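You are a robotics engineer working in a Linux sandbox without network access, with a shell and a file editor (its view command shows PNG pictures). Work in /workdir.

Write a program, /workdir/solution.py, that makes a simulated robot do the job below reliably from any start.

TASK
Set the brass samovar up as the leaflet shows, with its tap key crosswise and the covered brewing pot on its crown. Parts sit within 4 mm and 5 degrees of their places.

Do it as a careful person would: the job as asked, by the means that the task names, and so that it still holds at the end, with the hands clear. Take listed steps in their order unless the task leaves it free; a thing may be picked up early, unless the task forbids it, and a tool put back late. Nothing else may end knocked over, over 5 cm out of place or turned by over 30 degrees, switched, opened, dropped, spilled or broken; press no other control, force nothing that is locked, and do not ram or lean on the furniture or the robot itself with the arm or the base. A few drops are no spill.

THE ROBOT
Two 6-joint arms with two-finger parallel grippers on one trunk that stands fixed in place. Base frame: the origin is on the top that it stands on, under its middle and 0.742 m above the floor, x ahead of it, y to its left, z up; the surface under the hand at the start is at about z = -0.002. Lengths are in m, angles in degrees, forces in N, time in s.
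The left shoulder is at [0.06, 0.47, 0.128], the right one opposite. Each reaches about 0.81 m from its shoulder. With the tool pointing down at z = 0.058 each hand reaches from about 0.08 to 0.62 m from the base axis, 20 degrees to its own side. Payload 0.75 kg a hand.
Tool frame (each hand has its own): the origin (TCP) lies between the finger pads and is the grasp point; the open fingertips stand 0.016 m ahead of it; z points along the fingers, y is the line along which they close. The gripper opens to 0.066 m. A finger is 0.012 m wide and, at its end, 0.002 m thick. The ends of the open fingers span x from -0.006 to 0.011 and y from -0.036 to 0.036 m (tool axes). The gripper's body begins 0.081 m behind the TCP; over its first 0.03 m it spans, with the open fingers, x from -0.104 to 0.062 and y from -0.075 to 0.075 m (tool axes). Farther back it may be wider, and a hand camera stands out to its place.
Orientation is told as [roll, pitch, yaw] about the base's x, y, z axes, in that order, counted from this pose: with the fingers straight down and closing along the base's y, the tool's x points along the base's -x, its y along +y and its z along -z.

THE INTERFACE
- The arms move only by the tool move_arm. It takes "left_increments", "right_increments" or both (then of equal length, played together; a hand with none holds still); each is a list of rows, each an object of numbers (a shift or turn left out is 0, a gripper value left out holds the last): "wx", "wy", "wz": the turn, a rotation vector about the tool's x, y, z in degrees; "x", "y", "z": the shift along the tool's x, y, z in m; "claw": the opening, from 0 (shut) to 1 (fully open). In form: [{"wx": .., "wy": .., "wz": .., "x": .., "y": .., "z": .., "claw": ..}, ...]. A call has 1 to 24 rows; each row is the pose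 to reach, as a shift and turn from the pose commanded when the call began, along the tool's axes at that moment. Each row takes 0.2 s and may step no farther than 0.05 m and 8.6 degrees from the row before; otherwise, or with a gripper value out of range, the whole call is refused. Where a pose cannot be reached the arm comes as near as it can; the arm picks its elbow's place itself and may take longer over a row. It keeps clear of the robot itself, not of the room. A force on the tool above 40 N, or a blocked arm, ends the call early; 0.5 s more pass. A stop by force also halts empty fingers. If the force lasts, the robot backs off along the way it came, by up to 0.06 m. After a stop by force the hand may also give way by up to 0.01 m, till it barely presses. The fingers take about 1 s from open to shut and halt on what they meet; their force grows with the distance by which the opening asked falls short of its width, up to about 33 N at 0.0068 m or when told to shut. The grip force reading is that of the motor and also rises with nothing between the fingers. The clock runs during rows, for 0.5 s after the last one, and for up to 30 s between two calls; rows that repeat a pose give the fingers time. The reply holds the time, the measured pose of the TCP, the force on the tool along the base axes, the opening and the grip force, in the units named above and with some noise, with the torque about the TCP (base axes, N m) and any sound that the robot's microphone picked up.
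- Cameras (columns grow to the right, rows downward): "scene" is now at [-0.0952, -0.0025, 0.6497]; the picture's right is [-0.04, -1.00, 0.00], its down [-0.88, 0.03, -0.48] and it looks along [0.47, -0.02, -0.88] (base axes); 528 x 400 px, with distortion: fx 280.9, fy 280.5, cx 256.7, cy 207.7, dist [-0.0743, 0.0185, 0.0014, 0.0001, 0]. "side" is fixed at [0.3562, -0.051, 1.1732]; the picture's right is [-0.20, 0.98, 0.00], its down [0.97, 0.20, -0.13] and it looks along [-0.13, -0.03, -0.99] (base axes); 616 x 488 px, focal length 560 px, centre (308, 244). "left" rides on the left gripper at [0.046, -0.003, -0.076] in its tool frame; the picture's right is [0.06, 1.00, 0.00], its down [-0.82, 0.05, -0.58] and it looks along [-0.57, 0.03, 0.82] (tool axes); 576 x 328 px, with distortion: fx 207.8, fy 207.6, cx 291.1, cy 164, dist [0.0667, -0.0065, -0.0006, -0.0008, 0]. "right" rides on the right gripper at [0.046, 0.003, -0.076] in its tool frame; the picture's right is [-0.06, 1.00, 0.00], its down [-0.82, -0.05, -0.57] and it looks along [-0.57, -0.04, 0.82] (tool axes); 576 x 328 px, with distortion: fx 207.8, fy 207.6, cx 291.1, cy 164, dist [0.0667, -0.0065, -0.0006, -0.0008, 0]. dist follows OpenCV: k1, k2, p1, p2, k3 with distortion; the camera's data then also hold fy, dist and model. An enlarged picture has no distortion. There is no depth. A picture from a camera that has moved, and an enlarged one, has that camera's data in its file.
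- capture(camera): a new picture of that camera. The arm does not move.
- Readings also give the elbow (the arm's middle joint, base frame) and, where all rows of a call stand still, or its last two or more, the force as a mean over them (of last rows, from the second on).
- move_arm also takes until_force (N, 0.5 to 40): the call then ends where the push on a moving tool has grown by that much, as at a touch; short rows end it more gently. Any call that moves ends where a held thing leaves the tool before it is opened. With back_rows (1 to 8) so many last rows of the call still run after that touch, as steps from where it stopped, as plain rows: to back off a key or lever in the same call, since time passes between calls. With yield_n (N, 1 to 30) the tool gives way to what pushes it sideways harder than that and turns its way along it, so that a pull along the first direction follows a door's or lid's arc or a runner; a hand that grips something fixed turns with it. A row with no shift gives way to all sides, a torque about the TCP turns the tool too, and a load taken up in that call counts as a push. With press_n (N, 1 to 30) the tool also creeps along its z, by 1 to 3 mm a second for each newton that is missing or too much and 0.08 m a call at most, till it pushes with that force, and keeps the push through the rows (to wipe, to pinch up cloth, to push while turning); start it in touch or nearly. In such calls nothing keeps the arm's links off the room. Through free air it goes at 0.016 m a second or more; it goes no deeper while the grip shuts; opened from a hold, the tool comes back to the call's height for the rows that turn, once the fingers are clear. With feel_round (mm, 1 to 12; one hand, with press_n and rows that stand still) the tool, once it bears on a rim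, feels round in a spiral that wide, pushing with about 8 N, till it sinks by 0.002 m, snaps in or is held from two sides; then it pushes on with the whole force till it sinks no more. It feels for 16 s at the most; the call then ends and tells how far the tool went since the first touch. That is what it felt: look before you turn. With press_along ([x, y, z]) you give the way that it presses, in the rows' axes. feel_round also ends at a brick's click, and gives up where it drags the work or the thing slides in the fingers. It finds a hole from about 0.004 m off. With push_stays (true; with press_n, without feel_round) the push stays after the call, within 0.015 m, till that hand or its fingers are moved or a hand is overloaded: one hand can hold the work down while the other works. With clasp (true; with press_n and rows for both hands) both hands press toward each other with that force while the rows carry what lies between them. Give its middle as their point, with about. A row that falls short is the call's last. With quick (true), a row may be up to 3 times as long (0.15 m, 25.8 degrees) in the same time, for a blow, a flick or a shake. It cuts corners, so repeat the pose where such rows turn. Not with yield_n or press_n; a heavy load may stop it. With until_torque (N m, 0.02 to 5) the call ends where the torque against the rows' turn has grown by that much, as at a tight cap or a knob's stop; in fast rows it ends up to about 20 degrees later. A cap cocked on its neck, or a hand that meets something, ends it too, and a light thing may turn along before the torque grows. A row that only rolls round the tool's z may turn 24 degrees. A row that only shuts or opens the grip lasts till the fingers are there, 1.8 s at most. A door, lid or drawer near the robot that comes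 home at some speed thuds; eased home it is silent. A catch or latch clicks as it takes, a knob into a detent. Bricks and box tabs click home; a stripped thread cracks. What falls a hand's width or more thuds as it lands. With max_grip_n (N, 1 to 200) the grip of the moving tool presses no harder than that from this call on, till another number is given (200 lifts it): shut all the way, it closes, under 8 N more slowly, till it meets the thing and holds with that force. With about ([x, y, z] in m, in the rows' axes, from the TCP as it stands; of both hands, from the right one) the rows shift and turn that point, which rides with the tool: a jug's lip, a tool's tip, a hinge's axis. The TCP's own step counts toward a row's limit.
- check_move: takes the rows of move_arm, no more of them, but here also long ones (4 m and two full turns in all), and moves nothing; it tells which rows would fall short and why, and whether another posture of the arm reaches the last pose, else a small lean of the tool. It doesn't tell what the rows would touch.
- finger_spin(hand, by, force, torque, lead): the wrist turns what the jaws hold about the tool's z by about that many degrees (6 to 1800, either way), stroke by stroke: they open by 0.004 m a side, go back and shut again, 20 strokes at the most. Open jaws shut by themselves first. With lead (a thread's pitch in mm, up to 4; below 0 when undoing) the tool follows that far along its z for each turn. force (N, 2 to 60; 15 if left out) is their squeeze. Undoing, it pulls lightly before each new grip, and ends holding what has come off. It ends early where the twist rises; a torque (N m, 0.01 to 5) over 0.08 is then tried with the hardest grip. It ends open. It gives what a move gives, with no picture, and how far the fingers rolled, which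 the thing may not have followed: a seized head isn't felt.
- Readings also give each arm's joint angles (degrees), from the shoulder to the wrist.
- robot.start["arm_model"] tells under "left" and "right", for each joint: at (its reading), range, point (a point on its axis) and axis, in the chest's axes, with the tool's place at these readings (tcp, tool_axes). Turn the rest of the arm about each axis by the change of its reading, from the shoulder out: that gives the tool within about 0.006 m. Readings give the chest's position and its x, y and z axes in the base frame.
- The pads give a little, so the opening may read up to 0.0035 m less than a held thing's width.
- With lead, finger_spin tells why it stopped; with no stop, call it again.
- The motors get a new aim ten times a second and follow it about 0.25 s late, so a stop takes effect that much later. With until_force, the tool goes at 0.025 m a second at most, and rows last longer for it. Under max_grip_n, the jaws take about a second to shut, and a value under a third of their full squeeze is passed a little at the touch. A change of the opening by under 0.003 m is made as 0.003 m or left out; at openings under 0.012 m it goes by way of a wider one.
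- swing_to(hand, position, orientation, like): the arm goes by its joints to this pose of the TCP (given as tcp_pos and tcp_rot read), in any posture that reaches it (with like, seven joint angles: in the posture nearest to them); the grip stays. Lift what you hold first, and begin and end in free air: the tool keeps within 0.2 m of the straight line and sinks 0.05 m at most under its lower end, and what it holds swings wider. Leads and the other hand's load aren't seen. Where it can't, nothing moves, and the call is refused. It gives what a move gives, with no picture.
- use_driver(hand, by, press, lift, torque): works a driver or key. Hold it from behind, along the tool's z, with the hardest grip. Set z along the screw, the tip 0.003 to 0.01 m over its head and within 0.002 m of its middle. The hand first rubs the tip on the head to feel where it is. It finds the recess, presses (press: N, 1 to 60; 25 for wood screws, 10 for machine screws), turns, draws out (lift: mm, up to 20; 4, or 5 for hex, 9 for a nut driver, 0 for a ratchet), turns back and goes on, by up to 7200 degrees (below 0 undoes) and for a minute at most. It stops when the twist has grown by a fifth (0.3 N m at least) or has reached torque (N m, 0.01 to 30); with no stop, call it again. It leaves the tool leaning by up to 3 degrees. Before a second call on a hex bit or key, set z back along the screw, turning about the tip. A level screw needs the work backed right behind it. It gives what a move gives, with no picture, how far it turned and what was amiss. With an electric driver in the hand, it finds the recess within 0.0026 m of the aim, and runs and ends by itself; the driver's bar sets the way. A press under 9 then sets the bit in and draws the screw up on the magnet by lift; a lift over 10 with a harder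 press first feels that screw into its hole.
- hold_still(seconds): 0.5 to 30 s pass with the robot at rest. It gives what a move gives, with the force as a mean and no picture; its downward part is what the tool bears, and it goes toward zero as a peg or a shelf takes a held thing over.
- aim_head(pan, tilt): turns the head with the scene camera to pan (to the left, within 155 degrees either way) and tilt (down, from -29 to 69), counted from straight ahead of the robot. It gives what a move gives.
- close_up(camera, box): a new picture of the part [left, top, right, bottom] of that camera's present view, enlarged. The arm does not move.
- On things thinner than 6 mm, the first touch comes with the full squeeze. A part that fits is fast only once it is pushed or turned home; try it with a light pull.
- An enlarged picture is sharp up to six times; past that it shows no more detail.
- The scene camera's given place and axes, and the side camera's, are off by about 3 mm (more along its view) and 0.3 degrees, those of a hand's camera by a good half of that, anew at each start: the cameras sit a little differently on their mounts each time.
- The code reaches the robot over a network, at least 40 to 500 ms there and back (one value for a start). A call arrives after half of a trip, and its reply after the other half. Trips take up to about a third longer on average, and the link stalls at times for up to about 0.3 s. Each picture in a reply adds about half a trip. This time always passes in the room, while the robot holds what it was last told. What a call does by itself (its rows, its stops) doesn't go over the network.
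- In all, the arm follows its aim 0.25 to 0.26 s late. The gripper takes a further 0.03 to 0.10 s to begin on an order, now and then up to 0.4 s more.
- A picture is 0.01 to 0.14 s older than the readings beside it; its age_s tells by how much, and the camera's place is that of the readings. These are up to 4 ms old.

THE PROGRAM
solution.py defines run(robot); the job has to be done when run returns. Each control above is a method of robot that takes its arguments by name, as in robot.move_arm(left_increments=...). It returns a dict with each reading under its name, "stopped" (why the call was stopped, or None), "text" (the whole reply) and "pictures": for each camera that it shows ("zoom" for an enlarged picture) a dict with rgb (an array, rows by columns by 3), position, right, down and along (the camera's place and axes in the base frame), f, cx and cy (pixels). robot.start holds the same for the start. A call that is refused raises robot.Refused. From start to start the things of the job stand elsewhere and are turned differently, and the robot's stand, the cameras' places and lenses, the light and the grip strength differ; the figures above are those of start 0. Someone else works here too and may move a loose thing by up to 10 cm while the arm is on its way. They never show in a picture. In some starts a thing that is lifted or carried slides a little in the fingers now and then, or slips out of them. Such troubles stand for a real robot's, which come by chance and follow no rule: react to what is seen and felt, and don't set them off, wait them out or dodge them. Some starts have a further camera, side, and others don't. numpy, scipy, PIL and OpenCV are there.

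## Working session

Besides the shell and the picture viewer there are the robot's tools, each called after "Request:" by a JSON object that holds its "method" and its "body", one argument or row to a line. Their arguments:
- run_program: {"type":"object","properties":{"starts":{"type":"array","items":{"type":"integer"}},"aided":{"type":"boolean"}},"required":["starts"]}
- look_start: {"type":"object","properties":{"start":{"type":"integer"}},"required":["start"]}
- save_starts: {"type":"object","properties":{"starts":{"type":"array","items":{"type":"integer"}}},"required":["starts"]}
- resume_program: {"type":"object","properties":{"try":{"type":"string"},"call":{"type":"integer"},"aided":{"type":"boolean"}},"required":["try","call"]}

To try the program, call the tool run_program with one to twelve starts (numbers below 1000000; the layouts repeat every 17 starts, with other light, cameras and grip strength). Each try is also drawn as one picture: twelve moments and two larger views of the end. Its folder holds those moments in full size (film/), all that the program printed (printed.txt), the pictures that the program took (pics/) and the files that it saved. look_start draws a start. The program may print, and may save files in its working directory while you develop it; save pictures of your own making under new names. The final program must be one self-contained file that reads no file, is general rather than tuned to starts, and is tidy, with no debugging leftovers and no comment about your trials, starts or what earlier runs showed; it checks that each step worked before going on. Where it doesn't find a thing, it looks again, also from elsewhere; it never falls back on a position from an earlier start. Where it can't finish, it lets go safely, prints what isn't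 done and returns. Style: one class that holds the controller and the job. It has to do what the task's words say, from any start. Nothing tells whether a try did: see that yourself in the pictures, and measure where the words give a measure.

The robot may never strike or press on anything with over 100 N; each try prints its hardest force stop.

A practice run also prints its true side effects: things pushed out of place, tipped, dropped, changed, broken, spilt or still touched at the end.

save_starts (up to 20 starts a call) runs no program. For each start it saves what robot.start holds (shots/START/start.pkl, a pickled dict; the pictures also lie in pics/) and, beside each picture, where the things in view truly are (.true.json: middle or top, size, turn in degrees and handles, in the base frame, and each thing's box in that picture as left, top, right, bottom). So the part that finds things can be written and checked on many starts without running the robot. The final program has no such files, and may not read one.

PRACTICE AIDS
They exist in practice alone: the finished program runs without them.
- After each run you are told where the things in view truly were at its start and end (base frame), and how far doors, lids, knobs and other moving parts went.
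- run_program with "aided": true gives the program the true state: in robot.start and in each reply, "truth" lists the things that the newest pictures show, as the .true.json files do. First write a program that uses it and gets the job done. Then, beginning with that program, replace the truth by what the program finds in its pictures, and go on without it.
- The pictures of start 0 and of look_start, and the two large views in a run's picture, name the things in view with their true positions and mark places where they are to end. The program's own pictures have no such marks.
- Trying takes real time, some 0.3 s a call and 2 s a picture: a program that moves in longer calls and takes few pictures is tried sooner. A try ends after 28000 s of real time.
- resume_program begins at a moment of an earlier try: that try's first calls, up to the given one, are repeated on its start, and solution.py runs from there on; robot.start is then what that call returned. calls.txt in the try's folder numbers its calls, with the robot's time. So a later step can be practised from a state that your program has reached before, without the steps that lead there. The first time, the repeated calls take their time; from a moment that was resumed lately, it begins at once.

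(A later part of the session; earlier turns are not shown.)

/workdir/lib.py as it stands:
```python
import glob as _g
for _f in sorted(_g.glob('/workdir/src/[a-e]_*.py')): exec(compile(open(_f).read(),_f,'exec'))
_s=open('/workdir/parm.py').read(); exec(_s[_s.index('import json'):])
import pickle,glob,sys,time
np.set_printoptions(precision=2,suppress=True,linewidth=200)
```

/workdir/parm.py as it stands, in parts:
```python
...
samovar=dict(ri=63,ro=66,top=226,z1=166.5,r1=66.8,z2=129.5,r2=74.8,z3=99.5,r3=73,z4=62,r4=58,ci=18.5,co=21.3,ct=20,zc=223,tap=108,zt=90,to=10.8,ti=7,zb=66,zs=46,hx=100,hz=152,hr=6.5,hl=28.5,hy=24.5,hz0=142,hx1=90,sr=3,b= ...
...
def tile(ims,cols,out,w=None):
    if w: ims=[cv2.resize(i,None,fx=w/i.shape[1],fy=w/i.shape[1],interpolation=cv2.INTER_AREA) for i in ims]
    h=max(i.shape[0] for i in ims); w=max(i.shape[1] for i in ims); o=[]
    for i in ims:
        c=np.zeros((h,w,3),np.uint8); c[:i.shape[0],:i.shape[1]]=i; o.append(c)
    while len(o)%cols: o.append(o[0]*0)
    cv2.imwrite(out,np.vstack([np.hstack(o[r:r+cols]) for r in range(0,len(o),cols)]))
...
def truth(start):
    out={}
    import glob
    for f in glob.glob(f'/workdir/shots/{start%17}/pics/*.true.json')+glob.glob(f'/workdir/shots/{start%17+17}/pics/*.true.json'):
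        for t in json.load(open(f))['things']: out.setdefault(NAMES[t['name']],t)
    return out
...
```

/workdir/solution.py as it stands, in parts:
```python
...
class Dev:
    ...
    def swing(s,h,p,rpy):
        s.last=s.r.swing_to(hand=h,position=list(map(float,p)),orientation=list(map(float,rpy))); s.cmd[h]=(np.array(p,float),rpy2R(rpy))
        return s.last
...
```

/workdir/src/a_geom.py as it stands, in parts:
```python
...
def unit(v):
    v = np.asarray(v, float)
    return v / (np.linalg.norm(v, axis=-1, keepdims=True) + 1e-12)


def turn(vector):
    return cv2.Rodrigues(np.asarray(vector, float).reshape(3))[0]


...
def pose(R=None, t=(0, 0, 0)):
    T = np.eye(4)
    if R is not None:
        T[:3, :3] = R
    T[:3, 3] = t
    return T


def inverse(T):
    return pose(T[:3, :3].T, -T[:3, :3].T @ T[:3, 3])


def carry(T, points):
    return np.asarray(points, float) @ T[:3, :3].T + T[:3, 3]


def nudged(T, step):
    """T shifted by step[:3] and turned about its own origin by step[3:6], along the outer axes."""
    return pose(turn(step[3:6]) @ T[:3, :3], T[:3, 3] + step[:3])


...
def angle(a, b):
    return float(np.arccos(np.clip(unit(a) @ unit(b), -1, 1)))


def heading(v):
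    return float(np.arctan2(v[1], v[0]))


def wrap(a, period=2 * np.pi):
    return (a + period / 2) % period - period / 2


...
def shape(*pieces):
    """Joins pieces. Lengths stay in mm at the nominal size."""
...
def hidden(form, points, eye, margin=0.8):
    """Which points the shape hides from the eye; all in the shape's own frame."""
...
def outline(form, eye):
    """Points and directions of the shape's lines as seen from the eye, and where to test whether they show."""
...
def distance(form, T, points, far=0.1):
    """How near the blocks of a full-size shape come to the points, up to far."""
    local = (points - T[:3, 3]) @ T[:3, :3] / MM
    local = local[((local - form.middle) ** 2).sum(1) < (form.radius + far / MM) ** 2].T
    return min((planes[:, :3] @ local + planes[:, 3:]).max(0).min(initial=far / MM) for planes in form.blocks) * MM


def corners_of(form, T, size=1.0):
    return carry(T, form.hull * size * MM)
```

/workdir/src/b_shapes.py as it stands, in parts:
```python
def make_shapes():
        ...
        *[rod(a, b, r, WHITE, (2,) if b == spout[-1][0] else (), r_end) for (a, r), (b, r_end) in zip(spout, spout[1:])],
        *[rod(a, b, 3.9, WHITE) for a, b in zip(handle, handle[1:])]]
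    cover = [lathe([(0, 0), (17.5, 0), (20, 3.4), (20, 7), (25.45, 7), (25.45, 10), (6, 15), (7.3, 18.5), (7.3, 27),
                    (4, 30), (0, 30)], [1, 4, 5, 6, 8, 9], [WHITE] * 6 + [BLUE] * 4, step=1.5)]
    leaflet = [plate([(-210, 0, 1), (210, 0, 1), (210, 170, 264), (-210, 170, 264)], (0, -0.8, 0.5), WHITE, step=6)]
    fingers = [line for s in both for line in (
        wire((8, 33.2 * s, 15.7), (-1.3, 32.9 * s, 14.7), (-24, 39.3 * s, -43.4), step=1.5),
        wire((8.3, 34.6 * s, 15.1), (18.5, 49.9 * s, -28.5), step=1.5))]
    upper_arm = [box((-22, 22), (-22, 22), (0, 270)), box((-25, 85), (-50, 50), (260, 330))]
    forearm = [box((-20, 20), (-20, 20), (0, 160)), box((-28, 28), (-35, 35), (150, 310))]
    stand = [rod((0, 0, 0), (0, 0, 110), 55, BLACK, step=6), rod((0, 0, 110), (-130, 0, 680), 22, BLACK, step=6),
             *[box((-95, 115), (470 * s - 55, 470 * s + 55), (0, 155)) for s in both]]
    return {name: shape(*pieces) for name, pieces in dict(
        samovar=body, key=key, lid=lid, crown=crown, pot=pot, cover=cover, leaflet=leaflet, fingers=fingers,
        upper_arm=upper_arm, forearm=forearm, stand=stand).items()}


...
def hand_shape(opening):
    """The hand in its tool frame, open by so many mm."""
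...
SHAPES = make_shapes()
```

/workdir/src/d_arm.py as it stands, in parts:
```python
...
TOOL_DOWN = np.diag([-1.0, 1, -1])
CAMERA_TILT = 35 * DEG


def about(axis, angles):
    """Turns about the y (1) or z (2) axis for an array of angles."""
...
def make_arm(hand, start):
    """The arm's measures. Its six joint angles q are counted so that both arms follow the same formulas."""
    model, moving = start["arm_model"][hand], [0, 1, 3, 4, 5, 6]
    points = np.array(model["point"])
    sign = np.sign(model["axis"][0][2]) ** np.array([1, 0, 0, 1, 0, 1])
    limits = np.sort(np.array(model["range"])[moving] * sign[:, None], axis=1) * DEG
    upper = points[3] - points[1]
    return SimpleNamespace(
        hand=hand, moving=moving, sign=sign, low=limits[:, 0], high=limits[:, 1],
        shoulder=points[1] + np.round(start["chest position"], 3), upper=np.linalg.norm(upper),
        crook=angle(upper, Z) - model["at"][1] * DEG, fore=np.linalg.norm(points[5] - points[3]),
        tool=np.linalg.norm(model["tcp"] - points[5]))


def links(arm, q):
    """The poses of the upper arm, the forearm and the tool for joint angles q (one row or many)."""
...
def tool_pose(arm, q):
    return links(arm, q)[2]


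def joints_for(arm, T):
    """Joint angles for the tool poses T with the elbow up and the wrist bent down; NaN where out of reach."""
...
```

```bash
cd /workdir && python3 - <<'E'
s=open('src/d_arm.py').read()
s=s.replace('''    upper = points[3] - points[1]
''','''    upper = about(2, -model["at"][0] * sign[0] * DEG) @ (points[3] - points[1])
''').replace("crook=angle(upper, Z) - model","crook=np.arctan2(upper[0], upper[2]) - model")
s=s.replace('''CAMERA_TILT = 35 * DEG
''','''FRICTION = np.array([0.3, 0.5, 0.5, 0.22, 0.22, 0.3]) * DEG
SOFTNESS = np.array([0, 1.35, 1.35, 7, 7, 0]) * DEG
''')
s=s.replace('''    limits = np.sort(np.array(model["range"])[moving] * sign[:, None], axis=1) * DEG
''','''    limits = np.sort(np.array(model["range"])[moving] * sign[:, None], axis=1)
''')
s=s.replace('''        hand=hand, moving=moving, sign=sign, low=limits[:, 0], high=limits[:, 1],
''','''        low=np.maximum(limits[:, 0] + 8, [-150, -55, 28, -140, 14, -170]) * DEG,
        high=np.minimum(limits[:, 1] - 5, [150, 90, 150, 140, 130, 170]) * DEG, slack=np.zeros(6),
''')
s+='''

def lag(arm, q, slack):
    """How far the command must lead the joints: they sag under the arm's weight and trail by their friction."""
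    _, fore, tool = links(arm, q + 1e-3 * np.eye(7, 6))
    energy = 0.8 * fore[:, 2, 3] + 1.3 * tool[:, 2, 3] - 0.92 * arm.tool * tool[:, 2, 2]
    return SOFTNESS * (energy[:6] - energy[6]) / 1e-3 + FRICTION * slack


def strain(arm, q):
    """A cost that grows as the joints near their limits, and is infinite beyond them."""
    room = np.nan_to_num(np.minimum(q - arm.low, arm.high - q), nan=-1.0)
    cost = (np.maximum(1 - room / (np.array([20, 15, 20, 70, 20, 20]) * DEG), 0) ** 2).sum(-1)
    return np.where((room > 0).all(-1), 2 * cost, np.inf)


def between(arm, a, b, length, turn_by):
    """Joint angles from a on to b, in steps that move the tool by no more than that length and that turn."""
    poses = tool_pose(arm, np.linspace(a, b, 9))
    steps = np.array([gap(A, B) for A, B in zip(poses[1:], poses)])
    count = 8 * max(np.linalg.norm(steps[:, :3], axis=1).max() / length, np.linalg.norm(steps[:, 3:], axis=1).max() / turn_by)
    return np.linspace(a, b, int(count) + 2)[1:]


def raised(T, height):
    return pose(None, height * Z) @ T


def backed(T, length):
    return T @ pose(None, -length * Z)


def tilted(facing, tilt):
    """The tool's turn with the fingers tilted from straight down towards that heading."""
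    return about(2, facing) @ about(1, -np.asarray(tilt)) @ TOOL_DOWN
'''
open('src/d_arm.py','w').write(s)
s=open('src/b_shapes.py').read()
i=s.index('    upper_arm = ['); j=s.index('    return {name: shape(')
s=s[:i]+'''    upper_arm = [box((-20, 20), (-20, 20), (120, 270)), box((-22, 80), (-42, 42), (265, 325))]
    forearm = [box((-18, 18), (-18, 18), (0, 160)), box((-24, 24), (-32, 32), (150, 305))]
    stand = [rod((0, 0, 0), (0, 0, 105), 52, BLACK, step=6), rod((0, 0, 105), (-190, 0, 560), 19, BLACK, step=6),
             box((-190, -80), (-65, 65), (600, 710))]
    for y in (470, -470):
        stand += [rod((60, y, 0), (60, y, 150), 68, BLACK, step=6), box((-140, 160), (y - 100, y + 100), (0, 12)),
                  box((-130, 0), (y - 50, y + 50), (12, 65))]
'''+s[j:]
open('src/b_shapes.py','w').write(s)
E
cat > src/c_vision.py <<'E'


# ---------------------------------------------------------------- pictures

def lens(picture):
    """The camera that took the picture, as an ideal pinhole; T is its pose."""
    u, _, vt = np.linalg.svd(np.c_[picture["right"], picture["down"], picture["along"]])
    dist = picture.get("dist")
    return SimpleNamespace(
        T=pose(u @ vt, picture["position"]), f=np.array([picture["f"], picture.get("fy") or picture["f"]]),
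        c=np.array([picture["cx"], picture["cy"]]) - 0.5, size=np.array(picture["rgb"].shape[1::-1]),
        dist=np.zeros(5) if dist is None else np.asarray(dist, float), screens=[], cast=0.0)


def make_view(picture):
    view = lens(picture)
    K = np.array([[view.f[0], 0, view.c[0]], [0, view.f[1], view.c[1]], [0, 0, 1]])
    maps = cv2.initUndistortRectifyMap(K, view.dist, None, K, tuple(view.size), cv2.CV_32FC1)
    view.rgb = cv2.remap(np.ascontiguousarray(picture["rgb"]), *maps, cv2.INTER_CUBIC, borderMode=cv2.BORDER_REPLICATE)
    view.log, view.maps = np.log(cv2.GaussianBlur(view.rgb.astype(np.float32), (0, 0), 0.8) + 20), {}
    return view


def project(view, points):
    p = carry(inverse(view.T), points)
    return p[..., :2] / np.maximum(p[..., 2:], 1e-4) * view.f + view.c


def inside(view, pixels, margin=2):
    return ((pixels >= margin) & (pixels <= view.size - 1 - margin)).all(-1)


def box_around(view, points):
    """The box of the camera's raw picture that holds the points, no smaller than it can enlarge sharply."""
    p = (project(view, points) - view.c) / view.f
    square = np.minimum((p * p).sum(1, keepdims=True), 2.5)
    pixels = np.clip(p * (1 + view.dist[0] * square + view.dist[1] * square ** 2) * view.f + view.c, 0, view.size)
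    half = view.size * np.clip((np.ptp(pixels, axis=0) / view.size).max() * 1.1, 1 / 6, 1) / 2
    middle = np.clip((pixels.min(0) + pixels.max(0)) / 2, half, view.size - half)
    return [int(round(v)) for v in (*(middle - half), *(middle + half))]


def unscreened(view, points, screens):
    """The indices of the points that are in the view and behind none of the screens, each a (shape, pose, size)."""
    keep = np.flatnonzero(inside(view, project(view, points)))
    for form, T, size in screens:
        local = carry(inverse(T), np.vstack([points[keep], view.T[:3, 3]])) / (size * MM)
        keep = keep[~hidden(form, local[:-1], local[-1])]
    return keep


def showing(view, form, T, size, probes, most):
    """The indices of those probes on the shape that can be seen, taken from no more than most of them."""
    some = np.unique(np.linspace(0, len(probes) - 1, min(most, len(probes))).astype(int))
    screens = [(form, T, size)] + [screen for screen in view.screens if screen[0] is not form]
    return some[unscreened(view, carry(T, probes[some] * size * MM), screens)]


def shown_lines(view, form, T, size, most=1200):
    """The shape's lines that show in the view: their points in space, pixels and unit normals in the picture."""
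    points, tangents, probes = outline(form, carry(inverse(T), view.T[:3, 3]) / (size * MM))
    keep = showing(view, form, T, size, probes, most)
    world, tangents = carry(T, points[keep] * size * MM), tangents[keep] @ T[:3, :3].T
    keep = abs((tangents * unit(world - view.T[:3, 3])).sum(1)) < 0.94
    world, tangents = world[keep], tangents[keep]
    pixels = project(view, world)
    along = unit(project(view, world + 1e-4 * tangents) - pixels)
    return world, pixels, np.c_[-along[:, 1], along[:, 0]]


def shown_skin(view, form, T, size, most=300):
    """The pixels of the shape's surface in the view, and the colour that each should have."""
    skin = form.skin[form.skin[:, 6] != OTHER]
    facing = unit(carry(inverse(T), view.T[:3, 3]) / (size * MM) - skin[:, :3])
    skin = skin[(facing * skin[:, 3:6]).sum(1) > 0.3]
    skin = skin[showing(view, form, T, size, skin[:, :3] + 0.3 * skin[:, 3:6], most)]
    return project(view, carry(T, skin[:, :3] * size * MM)), skin[:, 6].astype(int)


def find_edges(view, pixels, normals, reach):
    """For each line point, the signed distance to the likeliest edge of its direction, and that edge's clearness."""
    n = int(np.ceil(reach)) + 2
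    steps = np.arange(-n, n + 1, dtype=np.float32)
    along = np.c_[normals[:, 1], -normals[:, 0]]
    strips = []
    for side in (-2, -1, 0, 1, 2):
        at = (pixels + side * along)[:, None] + steps[:, None] * normals[:, None]
        strips.append(cv2.remap(view.log, at.astype(np.float32), None, cv2.INTER_LINEAR, borderMode=cv2.BORDER_REPLICATE))
    strip = sum(strips) / 5
    across = np.linalg.norm(strip[:, 2:] - strip[:, :-2], axis=2) / 2
    lengthwise = np.linalg.norm(strips[4] + strips[3] - strips[1] - strips[0], axis=2)[:, 1:-1] / 6
    before, here, after = across[:, :-2], across[:, 1:-1], across[:, 2:]
    peak = (here >= before) & (here > after) & (lengthwise[:, 1:-1] < 0.45 * here)
    offset = steps[2:-2] + 0.5 * (before - after) / np.minimum(before + after - 2 * here, -1e-9) * peak
    clear = peak * here ** 2 / (here ** 2 + 0.03 ** 2)
    best = (clear * np.exp(-2 * (offset / reach) ** 2)).argmax(1)
    rows = np.arange(len(pixels))
    return offset[rows, best], clear[rows, best]


def fit(view, form, T, size, covariance, reach=8):
    """Fits the shape's lines to the view's edges; covariance is that of the shift, turn and size to begin with.

    The result holds the pose and size, what the picture alone tells of them (information, and its pull away
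    from them), and match: the share of the lines that lie on an edge.
    """
    found = SimpleNamespace(T=T, size=size, match=0.0, lines=0)
    stiffness, step = np.linalg.inv(covariance), np.zeros(7)
    for r in [*np.repeat(np.geomspace(reach, 2, 5), 2), 2, 2]:
        found.T, found.size = nudged(found.T, step), found.size + step[6]
        world, pixels, normals = shown_lines(view, form, found.T, found.size)
        if len(world) < 20:
            return SimpleNamespace(T=T, size=size, match=0.0, lines=0)
        offset, clear = find_edges(view, pixels, normals, r)
        p, lever = carry(inverse(view.T), world), world - found.T[:3, 3]
        n = normals * view.f / p[:, 2:]
        slope = np.c_[n, -(n * p[:, :2]).sum(1) / p[:, 2]] @ view.T[:3, :3].T
        J = np.c_[slope, np.cross(lever, slope), (slope * lever).sum(1) / found.size]
        variance = 0.5 ** 2 + (0.2 * MM * view.f[0] / p[:, 2]) ** 2
        weight = clear / (1 + (offset / (0.4 * r)) ** 2) ** 2 / variance * min(0.25, 40 / len(world))
        found.information, found.pull = J.T @ (J * weight[:, None]), J.T @ (offset * weight)
        step = np.linalg.solve(found.information + stiffness, found.pull + stiffness @ np.r_[gap(T, found.T), size - found.size])
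    found.match, found.lines = float((np.minimum(2 * clear, 1) * np.exp(-(offset / 1.6) ** 4)).mean()), len(world)
    return found


def warmth(log):
    return log[..., 0] - log[..., 2]


def likeness_maps(view, level):
    """How well each pixel of the view, halved level / 2 times, suits an edge in eight directions and four colours."""
    if level not in view.maps:
        rgb = cv2.resize(view.rgb, None, fx=2 ** (-level / 2), fy=2 ** (-level / 2), interpolation=cv2.INTER_AREA)
        log = np.log(cv2.GaussianBlur(rgb.astype(np.float32), (0, 0), 0.6) + 20)
        gx, gy = (cv2.Sobel(log, cv2.CV_32F, *order, scale=0.125) for order in ((1, 0), (0, 1)))
        xx, yy, xy = (gx * gx).sum(2), (gy * gy).sum(2), (gx * gy).sum(2)
        energy, twice = np.hypot(xx - yy, 2 * xy), np.arctan2(2 * xy, xx - yy)
        clear = energy / (energy + 0.03 ** 2 + 0.3 * cv2.dilate(energy, np.ones((3, 3))))
        maps = []
        for k in range(8):
            fits = cv2.GaussianBlur(clear * np.exp(4 * (np.cos(twice - k * np.pi / 4) - 1)), (0, 0), 0.7)
            fits = (fits + cv2.dilate(fits, np.ones((3, 3)))) / 2
            maps.append(fits - 0.5 * cv2.blur(fits, (15, 15)))
        warm, light = warmth(log) - view.cast, log.mean(2) - np.percentile(log.mean(2), 60)
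        colours = [(warm - 0.25) / 0.4, np.minimum((0.4 - abs(warm)) / 0.2, (light + 0.5) / 0.6),
                   (-0.05 - warm) / 0.3, np.minimum(-light / 0.6, (0.6 - warm) / 0.3)]
        view.maps[level] = np.float32(maps + [np.clip(colour, 0, 1) for colour in colours])
    return view.maps[level]


def slide(maps, layers, pixels, reach):
    """The mean of maps[layer] over the pixels, for each shift of all of them by up to reach."""
    total = np.zeros((2 * reach + 1, 2 * reach + 1), np.float32)
    for layer, (x, y) in zip(layers.tolist(), (np.round(pixels).astype(int) - reach).tolist()):
        x0, y0 = max(x, 0), max(y, 0)
        part = maps[layer, y0:max(y + 2 * reach + 1, 0), x0:max(x + 2 * reach + 1, 0)]
        total[y0 - y:y0 - y + part.shape[0], x0 - x:x0 - x + part.shape[1]] += part
    return total / max(len(pixels), 1)


def best_shift(view, form, T, size, within, radius=50):
    """Slides the shape's lines and colours over the view, reduced till the shape's radius is that many pixels.

    Gives the best score and the pose that goes with that shift.
    """
    depth = carry(inverse(view.T) @ T, form.middle * size * MM)[2]
    _, pixels, normals = shown_lines(view, form, T, size, most=300)
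    if depth < 0.03 or len(pixels) < 15:
        return 0.0, T
    level = int(np.clip(round(2 * np.log2(form.radius * size * MM * view.f[0] / depth / radius)), 0, 8))
    maps, k = likeness_maps(view, level), 2 ** (-level / 2)
    reach = int(np.clip(within * k * view.f[0] / depth, 2, 120))
    layers = np.round(np.arctan2(normals[:, 1], normals[:, 0]) * 8 / np.pi).astype(int) % 8
    scores = slide(maps, layers, (pixels + 0.5) * k - 0.5, reach).clip(0)
    pixels, colours = shown_skin(view, form, T, size, most=150)
    tints = [slide(maps, 8 + colours[colours == c], (pixels[colours == c] + 0.5) * k - 0.5, reach)
             for c in range(OTHER) if (colours == c).sum() >= 3]
    scores *= 0.2 + 0.8 * np.mean(tints, axis=0) if tints else 0.5
    row, column = np.unravel_index(scores.argmax(), scores.shape)
    shift = view.T[:3, :2] @ ((np.array([column, row]) - reach) / (k * view.f)) * depth
    return float(scores.max()), nudged(T, np.r_[shift, 0, 0, 0])
E
cat > src/e_task.py <<'E'


# ---------------------------------------------------------------- the parts

HANDS = ("left", "right")
HEADINGS, TILTS = np.arange(0, 360, 15) * DEG, np.arange(-170, 181, 10) * DEG
PAD = np.array([3.3, 0, 10]) * MM
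OPEN = 66
STAND_OFF = 0.07

# In the leaflet's order, in mm at the nominal size. seat: the part's place on the samovar. entry: how far above it
# the part is clear of all that guides it. turns: in how many ways it fits. grip: the height at which it is held.
# widths: its width there, for a hand that faces along its x and for one that faces along its y.
PARTS = dict(
    key=SimpleNamespace(seat=(0, -108, 68), entry=22, turns=2, grip=43, widths=(5, 30)),
    lid=SimpleNamespace(seat=(0, 0, 173), entry=36, turns=2, grip=29, widths=(53, 53)),
    crown=SimpleNamespace(seat=(0, 0, 208), entry=18, turns=24, grip=15, widths=(52, 52)),
    pot=SimpleNamespace(seat=(0, 0, 243), entry=7, turns=1, grip=62.5, widths=(49, 49)),
    cover=SimpleNamespace(seat=(0, 0, 302), entry=7, turns=24, grip=23, widths=(15, 15)))
THINGS = ("samovar", "leaflet", *PARTS)


def crowding(clearance):
    return (0.006 / clearance) ** 2 + 0.01 / clearance if clearance > 0.0025 else np.inf


@lru_cache(None)
def grasps(name, size):
    """The part's grasps by heading and tilt: the tool's poses in its frame, the openings in mm, and costs."""
    part = PARTS[name]
    poses = np.tile(np.eye(4), (len(HEADINGS), len(TILTS), 1, 1))
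    poses[..., :3, :3] = tilted(HEADINGS[:, None], TILTS[None])
    poses[..., :3, 3] = part.grip * size * MM * Z - poses[..., :3, :3] @ PAD
    quarter = HEADINGS / (np.pi / 2)
    widths = np.array(part.widths)[np.round(quarter).astype(int) % 2] * size
    openings = np.minimum(widths + 22, OPEN).astype(int)
    allowed = (part.widths[0] == part.widths[1]) | np.isclose(quarter, np.round(quarter))
    costs, points = np.full(poses.shape[:2], np.inf), corners_of(SHAPES[name], np.eye(4), size)
    for i, j in product(np.flatnonzero(allowed), range(len(TILTS))):
        costs[i, j] = crowding(min(distance(hand_shape(openings[i]), backed(poses[i, j], back), points, 0.02)
                                   for back in (0, 0.012, 0.025))) + (widths[i] > min(widths))
    return SimpleNamespace(poses=poses, openings=np.tile(openings[:, None], len(TILTS)), costs=costs)


@lru_cache(None)
def wrapping(name, size):
    """A full-size block around the part."""
    directions = unit([d for d in product((-1, 0, 1), repeat=3) if any(d)])
    hull = SHAPES[name].hull * size
    return SimpleNamespace(blocks=[np.c_[directions, -(hull @ directions.T).max(0)]], hull=hull[::10],
                           middle=SHAPES[name].middle * size, radius=SHAPES[name].radius * size)


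def resting(name, R, spot, size):
    """The thing's pose when it is turned by R and has its middle above that spot of the table."""
    form = SHAPES[name]
    middle, lowest = R @ form.middle, (form.hull @ R[2]).min()
    if name == "samovar":
        lowest = 0
    return pose(R, spot - np.array([middle[0], middle[1], lowest]) * size * MM)
E
sed -i 's/\[a-e\]_/[a-f]_/' lib.py
python3 - <<'E'
exec(open('/workdir/lib.py').read())
for n in PARTS:
    t=time.time(); g=grasps(n,1.07); print(n,round(time.time()-t,2)); print(TILTS[17:]/DEG)
    for i in (0,3,6,12): print(i*15,np.round(g.costs[i,17:],1))
E
```

```text
key 0.08
[  0.  10.  20.  30.  40.  50.  60.  70.  80.  90. 100. 110. 120. 130. 140. 150. 160. 170. 180.]
0 [1.4 1.5 1.8 1.7 2.  1.9 1.5 1.4 1.4 1.4 1.6 2.  2.5 2.9 3.4 4.6 5.1 5.  5. ]
45 [inf inf inf inf inf inf inf inf inf inf inf inf inf inf inf inf inf inf inf]
90 [2.4 2.4 2.4 2.4 2.4 2.4 2.4 2.4 2.4 2.4 2.4 2.4 2.4 2.4 2.4 2.4 2.4 2.4 2.4]
180 [1.4 1.4 1.8 2.  1.9 1.9 1.5 1.4 1.4 1.5 1.6 2.  2.5 2.9 3.4 4.6 5.1 5.  5. ]
lid 0.51
[  0.  10.  20.  30.  40.  50.  60.  70.  80.  90. 100. 110. 120. 130. 140. 150. 160. 170. 180.]
0 [4.1 4.4 4.9 5.4 4.2 4.2 4.4 4.  9.  inf inf inf inf inf inf inf inf inf inf]
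45 [4.1 4.4 4.3 4.4 4.1 inf inf inf inf inf inf inf inf inf inf inf inf inf inf]
90 [4.2 4.4 4.3 5.7 4.8 4.8 4.4 4.2 9.  inf inf inf inf inf inf inf inf inf inf]
180 [4.1 4.4 4.3 4.1 4.3 5.7 4.9 3.9 9.  inf inf inf inf inf inf inf inf inf inf]
crown 0.47
[  0.  10.  20.  30.  40.  50.  60.  70.  80.  90. 100. 110. 120. 130. 140. 150. 160. 170. 180.]
0 [inf inf inf inf 8.9 7.9 6.5 5.2 4.6 3.9 4.  4.  3.9 4.1 5.  4.9 4.7 4.1 4. ]
45 [inf inf inf inf 9.7 8.2 6.  5.7 4.6 3.9 4.2 4.3 4.3 5.  5.4 4.2 4.  4.1 4.3]
90 [inf inf inf inf 8.9 7.9 6.5 5.2 4.6 4.3 4.2 4.2 4.7 5.1 4.6 4.  4.  4.1 4. ]
180 [inf inf inf inf 8.9 7.9 6.5 5.4 4.6 4.1 3.9 4.4 4.7 5.4 4.3 3.8 3.9 4.  4.1]
pot 0.55
[  0.  10.  20.  30.  40.  50.  60.  70.  80.  90. 100. 110. 120. 130. 140. 150. 160. 170. 180.]
0 [3.9 4.6 4.3 4.  4.7 5.4 4.  3.2 3.3 3.7 7.  inf inf inf inf inf inf inf inf]
45 [2.8 3.5 3.5 4.8 5.4 3.8 4.1 4.3 inf inf inf inf inf inf inf inf inf inf inf]
90 [4.  4.  4.8 5.3 4.6 3.5 3.1 3.1 3.4 4.2 6.8 inf inf inf inf inf inf inf inf]
180 [3.  3.2 5.  6.4 4.2 4.1 4.5 4.3 3.8 4.3 7.3 inf inf inf inf inf inf inf inf]
cover 0.42
[  0.  10.  20.  30.  40.  50.  60.  70.  80.  90. 100. 110. 120. 130. 140. 150. 160. 170. 180.]
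0 [3.5 4.7 4.9 7.5 6.  6.1 5.8 4.  3.7 7.9 inf inf inf inf inf inf inf inf inf]
45 [3.5 4.2 6.4 6.1 6.6 6.4 5.  4.2 3.8 8.  inf inf inf inf inf inf inf inf inf]
90 [3.3 5.1 5.2 5.3 6.6 5.8 5.2 4.  3.7 7.9 inf inf inf inf inf inf inf inf inf]
180 [3.4 4.4 5.3 5.4 5.6 6.1 5.2 4.1 3.8 7.9 inf inf inf inf inf inf inf inf inf]
```

```bash
cd /workdir && python3 - <<'E'
s=open('src/e_task.py').read()
i=s.index("# In the leaflet's order"); j=s.index('THINGS =')
s=s[:i]+'''# In the leaflet's order, in mm at the nominal size. seat: the part's place in the samovar's frame. on: what guides
# it there. entry: how far above its seat that begins. turns: in how many ways it fits. grip: the height at which it
# is held. widths: its width there, for a hand that faces along its x and for one that faces along its y.
PARTS = dict(
    key=SimpleNamespace(seat=(0, -108, 68), on="samovar", entry=22, turns=2, grip=43, widths=(5, 30)),
    lid=SimpleNamespace(seat=(0, 0, 173), on="samovar", entry=36, turns=2, grip=29, widths=(53, 53)),
    crown=SimpleNamespace(seat=(0, 0, 208), on="samovar", entry=18, turns=24, grip=15, widths=(52, 52)),
    pot=SimpleNamespace(seat=(0, 0, 243), on="crown", entry=7, turns=1, grip=62.5, widths=(49, 49)),
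    cover=SimpleNamespace(seat=(0, 0, 302), on="pot", entry=7, turns=24, grip=23, widths=(15, 15)))
'''+s[j:]
s=s.replace('''        costs[i, j] = crowding(min(distance(hand_shape(openings[i]), backed(poses[i, j], back), points, 0.02)
                                   for back in (0, 0.012, 0.025))) + (widths[i] > min(widths))''','''        gaps = [distance(hand_shape(openings[i]), backed(poses[i, j], back), points, 0.02) for back in (0, 0.012, 0.025)]
        costs[i, j] = 0.4 * crowding(min(gaps)) + (widths[i] > min(widths))''')
open('src/e_task.py','w').write(s)
E
cat > src/f_job.py <<'E'


# ---------------------------------------------------------------- the job

# The estimate holds six numbers for each of these: the error of a pose, or the offsets of an arm's joints.
CAMERAS = ("scene", "side", *HANDS)
SLOTS = {name: slice(6 * i, 6 * i + 6) for i, name in enumerate(
    [*THINGS, "fingers", *[camera + " camera" for camera in CAMERAS], *[hand + " arm" for hand in HANDS]])}
SIZE = 6 * len(SLOTS)


def spread(shift, turn_by, upright=False):
    """Expected errors of a pose in mm and degrees; an upright thing keeps its height and does not tilt."""
    return np.r_[[shift * MM] * 3, [turn_by * DEG] * 3] * ([1, 1, 0, 0, 0, 1] if upright else 1)


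class SamovarJob:
    """Sets the samovar up. A step that goes wrong raises RuntimeError, and is begun anew from what is then seen."""

    def __init__(self, robot):
        self.robot, self.reading, self.q = robot, {}, {}
        self.arms = {hand: make_arm(hand, robot.start) for hand in HANDS}
        self.anchors, self.holders, self.stopovers = {}, {}, []
        self.lenses, self.mounts, self.casts, self.kept_views = {}, {}, {}, {}
        errors = np.zeros(SIZE + 1)
        errors[SIZE] = 0.05
        for camera in CAMERAS:
            errors[SLOTS[camera + " camera"]] = spread(2, 0.2) if camera in HANDS else spread(4, 0.35)
        for hand in HANDS:
            errors[SLOTS[hand + " arm"]] = np.array([0.8, 0.7, 0.7, 2.5, 2.5, 2.5]) * DEG
        self.state, self.covariance = np.zeros(SIZE + 1), np.diag(errors ** 2)
        self.take_in(robot.start)

    # ------------------------------------------------------------ what is known

    def take_in(self, reply):
        self.reading.update(reply)
        for hand, arm in self.arms.items():
            R = Rotation.from_euler("xyz", self.reading[hand + "_tcp_rot"], degrees=True).as_matrix() @ TOOL_DOWN
            q = joints_for(arm, pose(R, self.reading[hand + "_tcp_pos"]))
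            moved = abs(q - self.q.get(hand, q)).max()
            self.widen(hand + " arm", np.array([0.04, 0.05, 0.05, 0.15, 0.15, 0.15]) * DEG * np.sqrt(min(moved / 0.3, 1)))
            self.q[hand] = q
        for camera, picture in (reply.get("pictures") or {}).items():
            if camera in CAMERAS:
                self.lenses[camera] = lens(picture)
                self.mounts[camera] = self.mounted(camera, self.lenses[camera].T)
        return reply

    def mounted(self, camera, T):
        return inverse(tool_pose(self.arms[camera], self.q[camera])) @ T if camera in HANDS else T

    def widen(self, slot, errors):
        self.covariance[SLOTS[slot], SLOTS[slot]] += np.diag(np.square(errors))

    def where(self, name, state=None):
        """The true pose of a hand's tool or of a thing, as far as it is known."""
        state = self.state if state is None else state
        if name in HANDS:
            return tool_pose(self.arms[name], self.q[name] + state[SLOTS[name + " arm"]])
        T = nudged(self.anchors[name], state[SLOTS[name]])
        return self.where(self.holders[name], state) @ T if self.holders[name] else T

    def eye(self, camera, state=None):
        state = self.state if state is None else state
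        T = self.mounts[camera] @ nudged(np.eye(4), state[SLOTS[camera + " camera"]])
        return self.where(camera, state) @ T if camera in HANDS else T

    def size(self, name="samovar"):
        return 1.0 if name in ("leaflet", "fingers") else 1 + self.state[SIZE]

    def table(self):
        return self.where("samovar")[2, 3] if "samovar" in self.anchors else 0.0

    def suppose(self, name, T, errors, holder=None):
        """Takes the thing to be at T within those errors, and to move with its holder from now on."""
        if name != "samovar":
            self.covariance[SLOTS[name]] = self.covariance[:, SLOTS[name]] = 0
        self.anchors[name], self.holders[name] = inverse(self.where(holder)) @ T if holder else T, holder
        self.state[SLOTS[name]] = 0
        self.widen(name, errors)

    def held(self, hand):
        return next((name for name in PARTS if name in self.anchors and self.holders[name] == hand), None)

    def opening(self, hand):
        return round(self.reading[hand + "_grip_width"] / MM)

    def seat(self, name):
        """The pose in which the part belongs."""
        part, samovar = PARTS[name], self.where("samovar")
        if part.on == "samovar":
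            return samovar @ pose(None, np.array(part.seat) * self.size() * MM)
        below = self.where(part.on)
        height = (part.seat[2] - PARTS[part.on].seat[2]) * self.size() * MM
        return pose(swing(samovar[:3, 2], below[:3, 2]) @ samovar[:3, :3], carry(below, height * Z))

    def misfit(self, name):
        """How far the part is from its place on the samovar, as a length and an angle."""
        part, T = PARTS[name], inverse(self.where("samovar")) @ self.where(name)
        twist = wrap(heading(T[:3, 0]), 2 * np.pi / part.turns) if part.turns < 3 else 0
        return np.linalg.norm(T[:3, 3] - np.array(part.seat) * self.size() * MM), np.hypot(angle(T[:3, 2], Z), twist)

    def bodies(self, hand, q=None, opening=None):
        """The arm's shapes with their poses, at its present or at other true joint angles."""
        q = self.q[hand] + self.state[SLOTS[hand + " arm"]] if q is None else q
        forms = SHAPES["upper_arm"], SHAPES["forearm"], hand_shape(self.opening(hand) if opening is None else opening)
        return list(zip(forms, links(self.arms[hand], q)))

    def screens(self, hands=HANDS, without=()):
        """All that is known to stand in the room, each as (shape, pose, size)."""
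        return ([(SHAPES["stand"], np.eye(4), 1.0)] + [(*body, 1.0) for hand in hands for body in self.bodies(hand)]
                + [(SHAPES[name], self.where(name), self.size(name)) for name in self.anchors if name not in without])

    # ------------------------------------------------------------ seeing

    def posed(self, view, camera):
        view.camera, view.T, view.screens = camera, self.eye(camera), self.screens()
        view.cast = self.casts.get(camera, 0.0)
        return view

    def turn_head(self, point):
        """Turns the head to the point, if the scene camera rides on it and has the point near its picture's rim."""
        view = self.posed(self.lenses["scene"], "scene")
        if "head pan, tilt" in self.reading and not inside(view, project(view, point), margin=0.15 * view.size[1]):
            ray = point - view.T[:3, 3]
            tilt = np.arctan2(-ray[2], np.hypot(*ray[:2]))
            self.take_in(self.robot.aim_head(pan=heading(ray) / DEG, tilt=float(np.clip(tilt / DEG, 0, 68))))
            self.take_in(self.robot.capture(camera="scene"))
            self.widen("scene camera", spread(0.3, 0.05))

    def picture(self, camera, points):
        """A new picture of the points, enlarged as far as they allow."""
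        frame = box_around(self.posed(self.lenses[camera], camera), points)
        view = make_view(self.take_in(self.robot.close_up(camera=camera, box=frame))["pictures"]["zoom"])
        self.mounts[camera] = self.mounted(camera, view.T)
        return self.posed(view, camera)

    def observe(self, view, name):
        """Fits the thing in the view near where it is supposed to be. If it shows there, the estimate takes it in."""
        view, form, T, size = self.posed(view, view.camera), SHAPES[name], self.where(name), self.size(name)
        if name == "fingers":
            view.screens = []
        slopes = np.zeros((7, SIZE + 1))
        slopes[6, SIZE] = name not in ("leaflet", "fingers")
        for i in np.flatnonzero(np.diag(self.covariance)[:SIZE]):
            state = self.state + 1e-4 * (np.arange(SIZE + 1) == i)
            slopes[:6, i] = gap(view.T @ inverse(self.eye(view.camera, state)) @ self.where(name, state), T) / 1e-4
        nudge = spread(0.1, 0.1) if name == "fingers" else spread(3, 5, upright=name not in PARTS)
        doubt = slopes @ self.covariance @ slopes.T + np.diag(np.r_[nudge, 1e-4] ** 2)
        within = 3 * np.sqrt(np.linalg.eigvalsh(doubt[:3, :3]).max())
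        found = max((fit(view, form, start, size, doubt) for start in (T, best_shift(view, form, T, size, within)[1])),
                    key=lambda result: result.match)
        self.note(view, name, found)
        if found.match < 0.55:
            return False
        noise = np.linalg.inv(found.information + np.diag(np.r_[spread(50, 60), 0.5] ** -2))
        surprise = np.r_[gap(found.T, T), found.size - size] + noise @ found.pull
        noise += np.diag(np.r_[spread(0.15, 0.1), 1e-3] ** 2)
        self.surprise = surprise @ np.linalg.solve(slopes @ self.covariance @ slopes.T + noise, surprise)
        if self.surprise > 40:
            self.widen(name, nudge)
        gain = np.linalg.solve(slopes @ self.covariance @ slopes.T + noise, slopes @ self.covariance).T
        self.state += gain @ surprise
        self.covariance -= gain @ slopes @ self.covariance
        self.covariance = (self.covariance + self.covariance.T) / 2
        self.note(view, name, found, surprise)
        return True

    def note(self, *arguments):
        pass

    def share_in_view(self, camera, name):
        """The share of the thing's lines that the camera would see."""
        view, thing = self.posed(self.lenses[camera], camera), (SHAPES[name], self.where(name), self.size(name))
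        shown = len(shown_lines(view, *thing, most=300)[0])
        bare = SimpleNamespace(T=view.T, f=np.ones(2), c=np.full(2, 1e6), size=np.full(2, 2e6), screens=[])
        return shown / max(len(shown_lines(bare, *thing, most=300)[0]), 1)

    def look(self, names, first=None, enough=1):
        """Looks at the things with one camera after another till enough have shown the first of them.

        Gives the number of cameras that showed it, and the number that should have done so but did not.
        """
        points = corners_of(SHAPES[names[0]], self.where(names[0]), self.size(names[0]))[::7]
        middle = points.mean(0)
        for name in names[1:]:
            others = corners_of(SHAPES[name], self.where(name), self.size(name))[::7]
            points = np.vstack([points, others[np.linalg.norm(others - middle, axis=1) < 0.16]])
        self.turn_head(middle)
        shares = {camera: self.share_in_view(camera, names[0]) for camera in self.lenses}
        shown = missed = 0
        for camera in sorted(shares, key=lambda c: -shares[c] - (c == first) + 0.3 * (c in HANDS)):
            if shares[camera] > 0.2 and shown < enough:
                margin = 0.01 + 0.05 * np.linalg.norm(self.eye(camera)[:3, 3] - middle) * (camera in HANDS)
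                view = self.picture(camera, points + margin * unit(points - middle))
                seen = [self.observe(view, name) for name in names[::-1]][-1]
                shown, missed = shown + seen, missed + (not seen and shares[camera] > 0.4)
        return shown, missed

    def calibrate(self):
        """Finds each hand camera's place against its own fingers, and each camera's colour cast from the table."""
        spots = np.array(list(product(np.arange(0, 0.56, 0.03), np.arange(-0.45, 0.46, 0.03), [0])))
        for camera, picture in self.robot.start["pictures"].items():
            view = self.posed(make_view(picture), camera)
            columns, rows = project(view, spots[unscreened(view, spots, view.screens)]).astype(int).T
            colours = view.log[rows, columns] if len(rows) > 30 else view.log.reshape(-1, 3)
            self.casts[camera] = np.percentile(warmth(colours[colours.mean(1) >= np.percentile(colours.mean(1), 30)]), 30)
            if camera in HANDS and self.opening(camera) >= OPEN - 1:
                self.suppose("fingers", self.where(camera), spread(0.2, 0.1), holder=camera)
                self.observe(view, "fingers")
                del self.anchors["fingers"]

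    # ------------------------------------------------------------ moving

    def move(self, hand, rows, **options):
        self.kept_views.clear()
        reply = self.take_in(self.robot.move_arm(**{hand + "_increments": rows}, **options))
        if reply["stopped"]:
            raise RuntimeError(f"the {hand} arm was stopped ({reply['stopped']})")

    def grip(self, hand, opening):
        self.move(hand, [{"claw": opening / OPEN}])

    def follow(self, hand, path, past_friction=True):
        """Runs the arm through these true joint angles."""
        arm, path = self.arms[hand], [q - self.state[SLOTS[hand + " arm"]] for q in path]
        while path:
            mark = self.q[hand]
            commands = [mark + lag(arm, mark, arm.slack)]
            while path and len(commands) < 20:
                q = path.pop(0)
                moving = (abs(q - mark) > 0.05 * DEG) & past_friction
                arm.slack, mark = np.where(moving, np.sign(q - mark), arm.slack), np.where(moving, q, mark)
                commands += list(between(arm, commands[-1], q + lag(arm, q, arm.slack), 0.047, 8 * DEG))
            origin, *poses = tool_pose(arm, commands)
            steps = [gap(inverse(origin) @ T, np.eye(4)) / [1, 1, 1, DEG, DEG, DEG] for T in poses]
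            self.move(hand, [dict(zip(("x", "y", "z", "wx", "wy", "wz"), step.tolist())) for step in steps])

    def glide(self, hand, T, past_friction=True):
        """Moves the tool to T along a straight line."""
        arm, start = self.arms[hand], self.where(hand)
        step = gap(T, start)
        count = int(max(np.linalg.norm(step[:3]) / 0.012, np.linalg.norm(step[3:]) / (4 * DEG))) + 1
        path = joints_for(arm, np.array([nudged(start, step * (i + 1) / count) for i in range(count)]))
        if not ((path > arm.low - 6 * DEG) & (path < arm.high + 6 * DEG)).all():
            raise RuntimeError(f"the {hand} arm cannot reach")
        self.follow(hand, path, past_friction)

    def settle(self, hand, T, within, tries=4):
        """Moves the tool to T and corrects it till it is that near; up and down it may be twice as far off."""
        for _ in range(tries):
            self.glide(hand, T)
            if np.linalg.norm(gap(T, self.where(hand)) * [1, 1, 0.5, 0.04, 0.04, 0.04]) < within:
                return True
        return False

    def room(self, hand, without=()):
        """What this hand must keep clear of: points, and the corners of the space over the table."""
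        others = [other for other in HANDS if other != hand]
        points = np.vstack([corners_of(*screen) for screen in self.screens(others, (self.held(hand), *without))])
        points = points[np.unique(np.round(points / 0.004), axis=0, return_index=True)[1]]
        floor = self.table() + 0.01 if "samovar" in self.anchors else 0.24
        return SimpleNamespace(points=points, low=np.array([-0.25, -0.7, floor]),
                               high=np.array([max(points[:, 0].max() + 0.02, 0.58), 0.7, 1.0]))

    def clearance(self, hand, q, opening, room, load=()):
        """How near the arm comes to anything at these true joint angles; load holds shapes in the tool's frame."""
        upper, fore, (form, tool) = self.bodies(hand, q, opening)
        carried = [(form, tool)] + [(shape, tool @ T) for shape, T in load]
        own = np.vstack([corners_of(*upper), corners_of(*fore)[fore[0].hull[:, 2] < 200]])
        corners = np.vstack([corners_of(*body) for body in carried])
        corners[:len(form.hull), 2] += 0.018 * (form.hull[:, 2] > -20)
        return min(*[distance(*body, room.points) for body in (upper, fore, *carried)], distance(form, tool, own),
                   (corners - room.low).min(), (room.high - corners).min())

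    def stations(self, hand, q):
        """Postures above this one, from which the arm may swing over to elsewhere."""
        arm, T = self.arms[hand], tool_pose(self.arms[hand], q)
        inward = -unit((T[:3, 3] - arm.shoulder) * [1, 1, 0])
        options = joints_for(arm, np.array([pose(None, up * Z + pull * inward) @ T for up, pull in
                                            product((0.06, 0.12, 0.19, 0.26, 0.33), (0, 0.07, 0.15))]))
        folded = np.array([[q[0] / DEG, -20, 85, 0, bend, 0] for bend in (60, 100)]) * DEG
        return [q, *options[np.isfinite(strain(arm, options))], *folded]

    def route(self, hand, T):
        """A free way to T in three legs: up, over and down. It passes above the samovar's height where it can."""
        arm, room, name, opening = self.arms[hand], self.room(hand), self.held(hand), self.opening(hand)
        start, goal = self.q[hand] + self.state[SLOTS[hand + " arm"]], joints_for(arm, T)
        if not np.isfinite(goal).all():
            raise RuntimeError(f"the {hand} arm cannot reach")
        load = [(wrapping(name, round(self.size(), 2)), inverse(self.where(hand)) @ self.where(name))] if name else []
        least = min(0.015, *[self.clearance(hand, q, opening, room, load) - 0.002 for q in (start, goal)])
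        centre = self.where("samovar")[:2, 3] if "samovar" in self.anchors else np.array([0.3, 0])
        near = np.linalg.norm(room.points[:, :2] - centre, axis=1) < 0.03
        height = max(0.24, room.points[near, 2].max(initial=0)) + 0.04 + (PARTS[name].grip * MM if name else 0)
        ups, downs = self.stations(hand, start), self.stations(hand, goal)
        nodes = ups + downs

        @lru_cache(None)
        def length(a, b):
            p = tool_pose(arm, np.linspace(nodes[a], nodes[b], 12))[:, :3, 3]
            low = np.clip((height - p[1:, 2]) / 0.05, 0, 1) * (np.linalg.norm(p[1:, :2] - centre, axis=1) < 0.33)
            steps = np.diff(p, axis=0)
            return (np.linalg.norm(steps, axis=1) + 4 * low * np.hypot(*steps.T[:2])).sum() + 0.05 * abs(nodes[a] - nodes[b]).max()

        @lru_cache(None)
        def risk(a, b):
            total = 0.0
            for q in between(arm, nodes[a], nodes[b], 0.025, 8 * DEG) if a != b else ():
                free = self.clearance(hand, q, opening, room, load)
                if free < least:
                    return np.inf
                total += 0.08 * max(1 - free / 0.05, 0) ** 2
            return total

        ways = [[(0, a), (a, b), (b, len(ups))] for a in range(len(ups)) for b in range(len(ups), len(nodes))]
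        best, lowest = None, np.inf
        for cost, way in sorted((sum(length(*leg) for leg in way), way) for way in ways):
            for leg in way[::2] + way[1:2]:
                cost += risk(*leg) if cost < lowest else 0
            if cost < lowest:
                best, lowest = way, cost
        if best is None:
            raise RuntimeError(f"the {hand} arm finds no free way")
        return [list(between(arm, nodes[a], nodes[b], 0.028, 6 * DEG)) if a != b else [] for a, b in best]

    def travel(self, hand, T, watched=()):
        """Takes the hand through free air to T. Before it goes down, it sees that the watched things have stayed."""
        up, over, down = self.route(hand, T)
        self.follow(hand, up + over)
        for name in watched if down else ():
            self.check(name, first=hand)
        self.follow(hand, down)

    def park(self, hand):
        """Puts the hand beside the work, with its camera facing the middle of the table."""
        side = np.sign(self.arms[hand].shoulder[1])
        T = pose(tilted(-side * 75 * DEG, 25 * DEG), (0.24, side * 0.43, 0.35))
        if np.linalg.norm(gap(T, self.where(hand)) * [1, 1, 1, 0.2, 0.2, 0.2]) > 0.04:
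            self.travel(hand, T)
        if not self.held(hand) and self.opening(hand) < OPEN - 1:
            self.grip(hand, OPEN)
E
cat > dev_base.py <<'E'


import pickle, time, traceback
NAMES={'brass charcoal samovar':'samovar','brass tap key':'key','samovar ring lid':'lid','samovar crown':'crown','small brewing pot':'pot','brewing pot cover':'cover','samovar leaflet':'leaflet','samovar lid board':'lidboard','teapot board':'potboard'}
np.set_printoptions(precision=2,suppress=True,linewidth=200)
class Dev(SamovarJob):
    def __init__(s,robot):
        s.truth={}; s.moves=[]; s.cmd={}; s.npic=0
        super().__init__(robot)
        s.cmd={h:tool_pose(s.arms[h],s.q[h]) for h in HANDS}
    def take_in(s,reply):
        for t in reply.get('truth') or []:
            n=NAMES.get(t['name'],t['name']); s.truth[n]=t
        return super().take_in(reply)
    def move(s,hand,rows,**k):
        r=rows[-1]; q0=s.q[hand]
        s.cmd[hand]=s.cmd[hand]@pose(turn(np.array([r.get(a,0) for a in('wx','wy','wz')])*DEG),[r.get(a,0) for a in 'xyz'])
        try: super().move(hand,rows,**k)
        finally: s.moves.append(dict(hand=hand,n=len(rows),q0=q0,q=s.q[hand],cmd=joints_for(s.arms[hand],s.cmd[hand]),slack=s.arms[hand].slack.copy(),held=s.held(hand),clock=s.reading['clock'],force=s.reading[hand+'_contact_force'],stopped=s.reading['stopped']))
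    def note(s,view,name,found,surprise=None):
        if surprise is not None: print(f"   see {name:8s}{view.camera:6s} t={s.reading['clock']:.0f} m={found.match:.2f} n={found.lines} chi={s.surprise:.0f} d={surprise/np.r_[spread(1,1),.01]}")
        elif found.match<.55: print(f"   miss {name:8s}{view.camera:6s} t={s.reading['clock']:.0f} m={found.match:.2f} n={found.lines}")
E
cat > exp5.py <<'E'
def run(robot):
    j=Dev(robot); out=[]
    j.calibrate()
    for h in HANDS: t=time.time(); j.park(h); print('park',h,time.time()-t,j.where(h)[:3,3])
    def keep(cam,r,key):
        out.append(dict(camera=cam,key=key,pic=r['pictures'].get('zoom') or r['pictures'][cam],reading={k:v for k,v in r.items() if k not in('pictures','text')}))
    for c in j.lenses: keep(c,j.take_in(robot.capture(camera=c)),'full')
    for c in ('scene','side'):
        if c not in j.lenses: continue
        for x,y in product((.1,.4),(-.34,0,.34)):
            pts=np.array([x,y,.02])+.2*np.array([[np.cos(a),np.sin(a),0] for a in np.arange(12)*np.pi/6])
            keep(c,j.take_in(robot.close_up(camera=c,box=box_around(j.posed(j.lenses[c],c),pts))),(x,y))
    rng=np.random.default_rng(0)
    for h in HANDS:
        side=np.sign(j.arms[h].shoulder[1])
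        for (x,y,z,f,t) in [(.2,.25,.31,0,0),(.3,.25,.32,0,15),(.3,.05,.38,-60,55),(.15,.2,.31,-80,0)]:
            try:
                T=pose(tilted(side*f*DEG,t*DEG),(x,side*y,z)); j.travel(h,T); e0=gap(T,j.where(h)); ok=j.settle(h,T,.0008)
                print(h,e0/spread(1,1),ok,gap(T,j.where(h))/spread(1,1))
                keep(h,j.take_in(robot.capture(camera=h)),(x,y,z))
            except RuntimeError as e: print(e)
        j.park(h)
    pickle.dump(dict(start=dict(robot.start),pics=out,moves=j.moves,truth=j.truth),open('log.pkl','wb'))
E
cat src/[a-f]_*.py dev_base.py exp5.py > solution.py; python3 - <<'E'
exec(open('/workdir/solution.py').read())
import pickle
d=pickle.load(open('/workdir/shots/4/start.pkl','rb'))
j=Dev(SimpleNamespace(start=d)); t=time.time(); j.calibrate(); print(j.casts,time.time()-t)
for h in HANDS:
    side=np.sign(j.arms[h].shoulder[1]); T = pose(tilted(-side * 75 * DEG, 25 * DEG), (0.24, side * 0.43, 0.35)); t=time.time()
    r=j.route(h,T); print([len(x) for x in r],time.time()-t,joints_for(j.arms[h],T)/DEG, lag(j.arms[h],np.array([0,20,60,0,50,0])*DEG,0)/DEG)
E
```

```text
   see fingers right  t=0 m=0.96 n=160 chi=3 d=[-1.19  1.94  0.86  0.17  0.03  0.38  0.02]
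   see fingers left   t=0 m=0.96 n=160 chi=5 d=[ 2.86  0.61 -2.81 -0.15  0.02 -0.23 -0.04]
{'scene': np.float32(0.21708703), 'right': np.float32(0.28108722), 'left': np.float32(0.238765), 'side': np.float32(0.1705933)} 0.14789223670959473
[0, 14, 0] 0.030100107192993164 [ 14.71 -32.73  99.48 -26.89 110.84  79.46] [ 0.   -1.05 -0.6   0.   -0.41  0.  ]
[7, 8, 0] 0.02121448516845703 [-14.72 -32.73  99.48  26.89 110.85 -79.46] [ 0.   -1.05 -0.6   0.   -0.41  0.  ]
```

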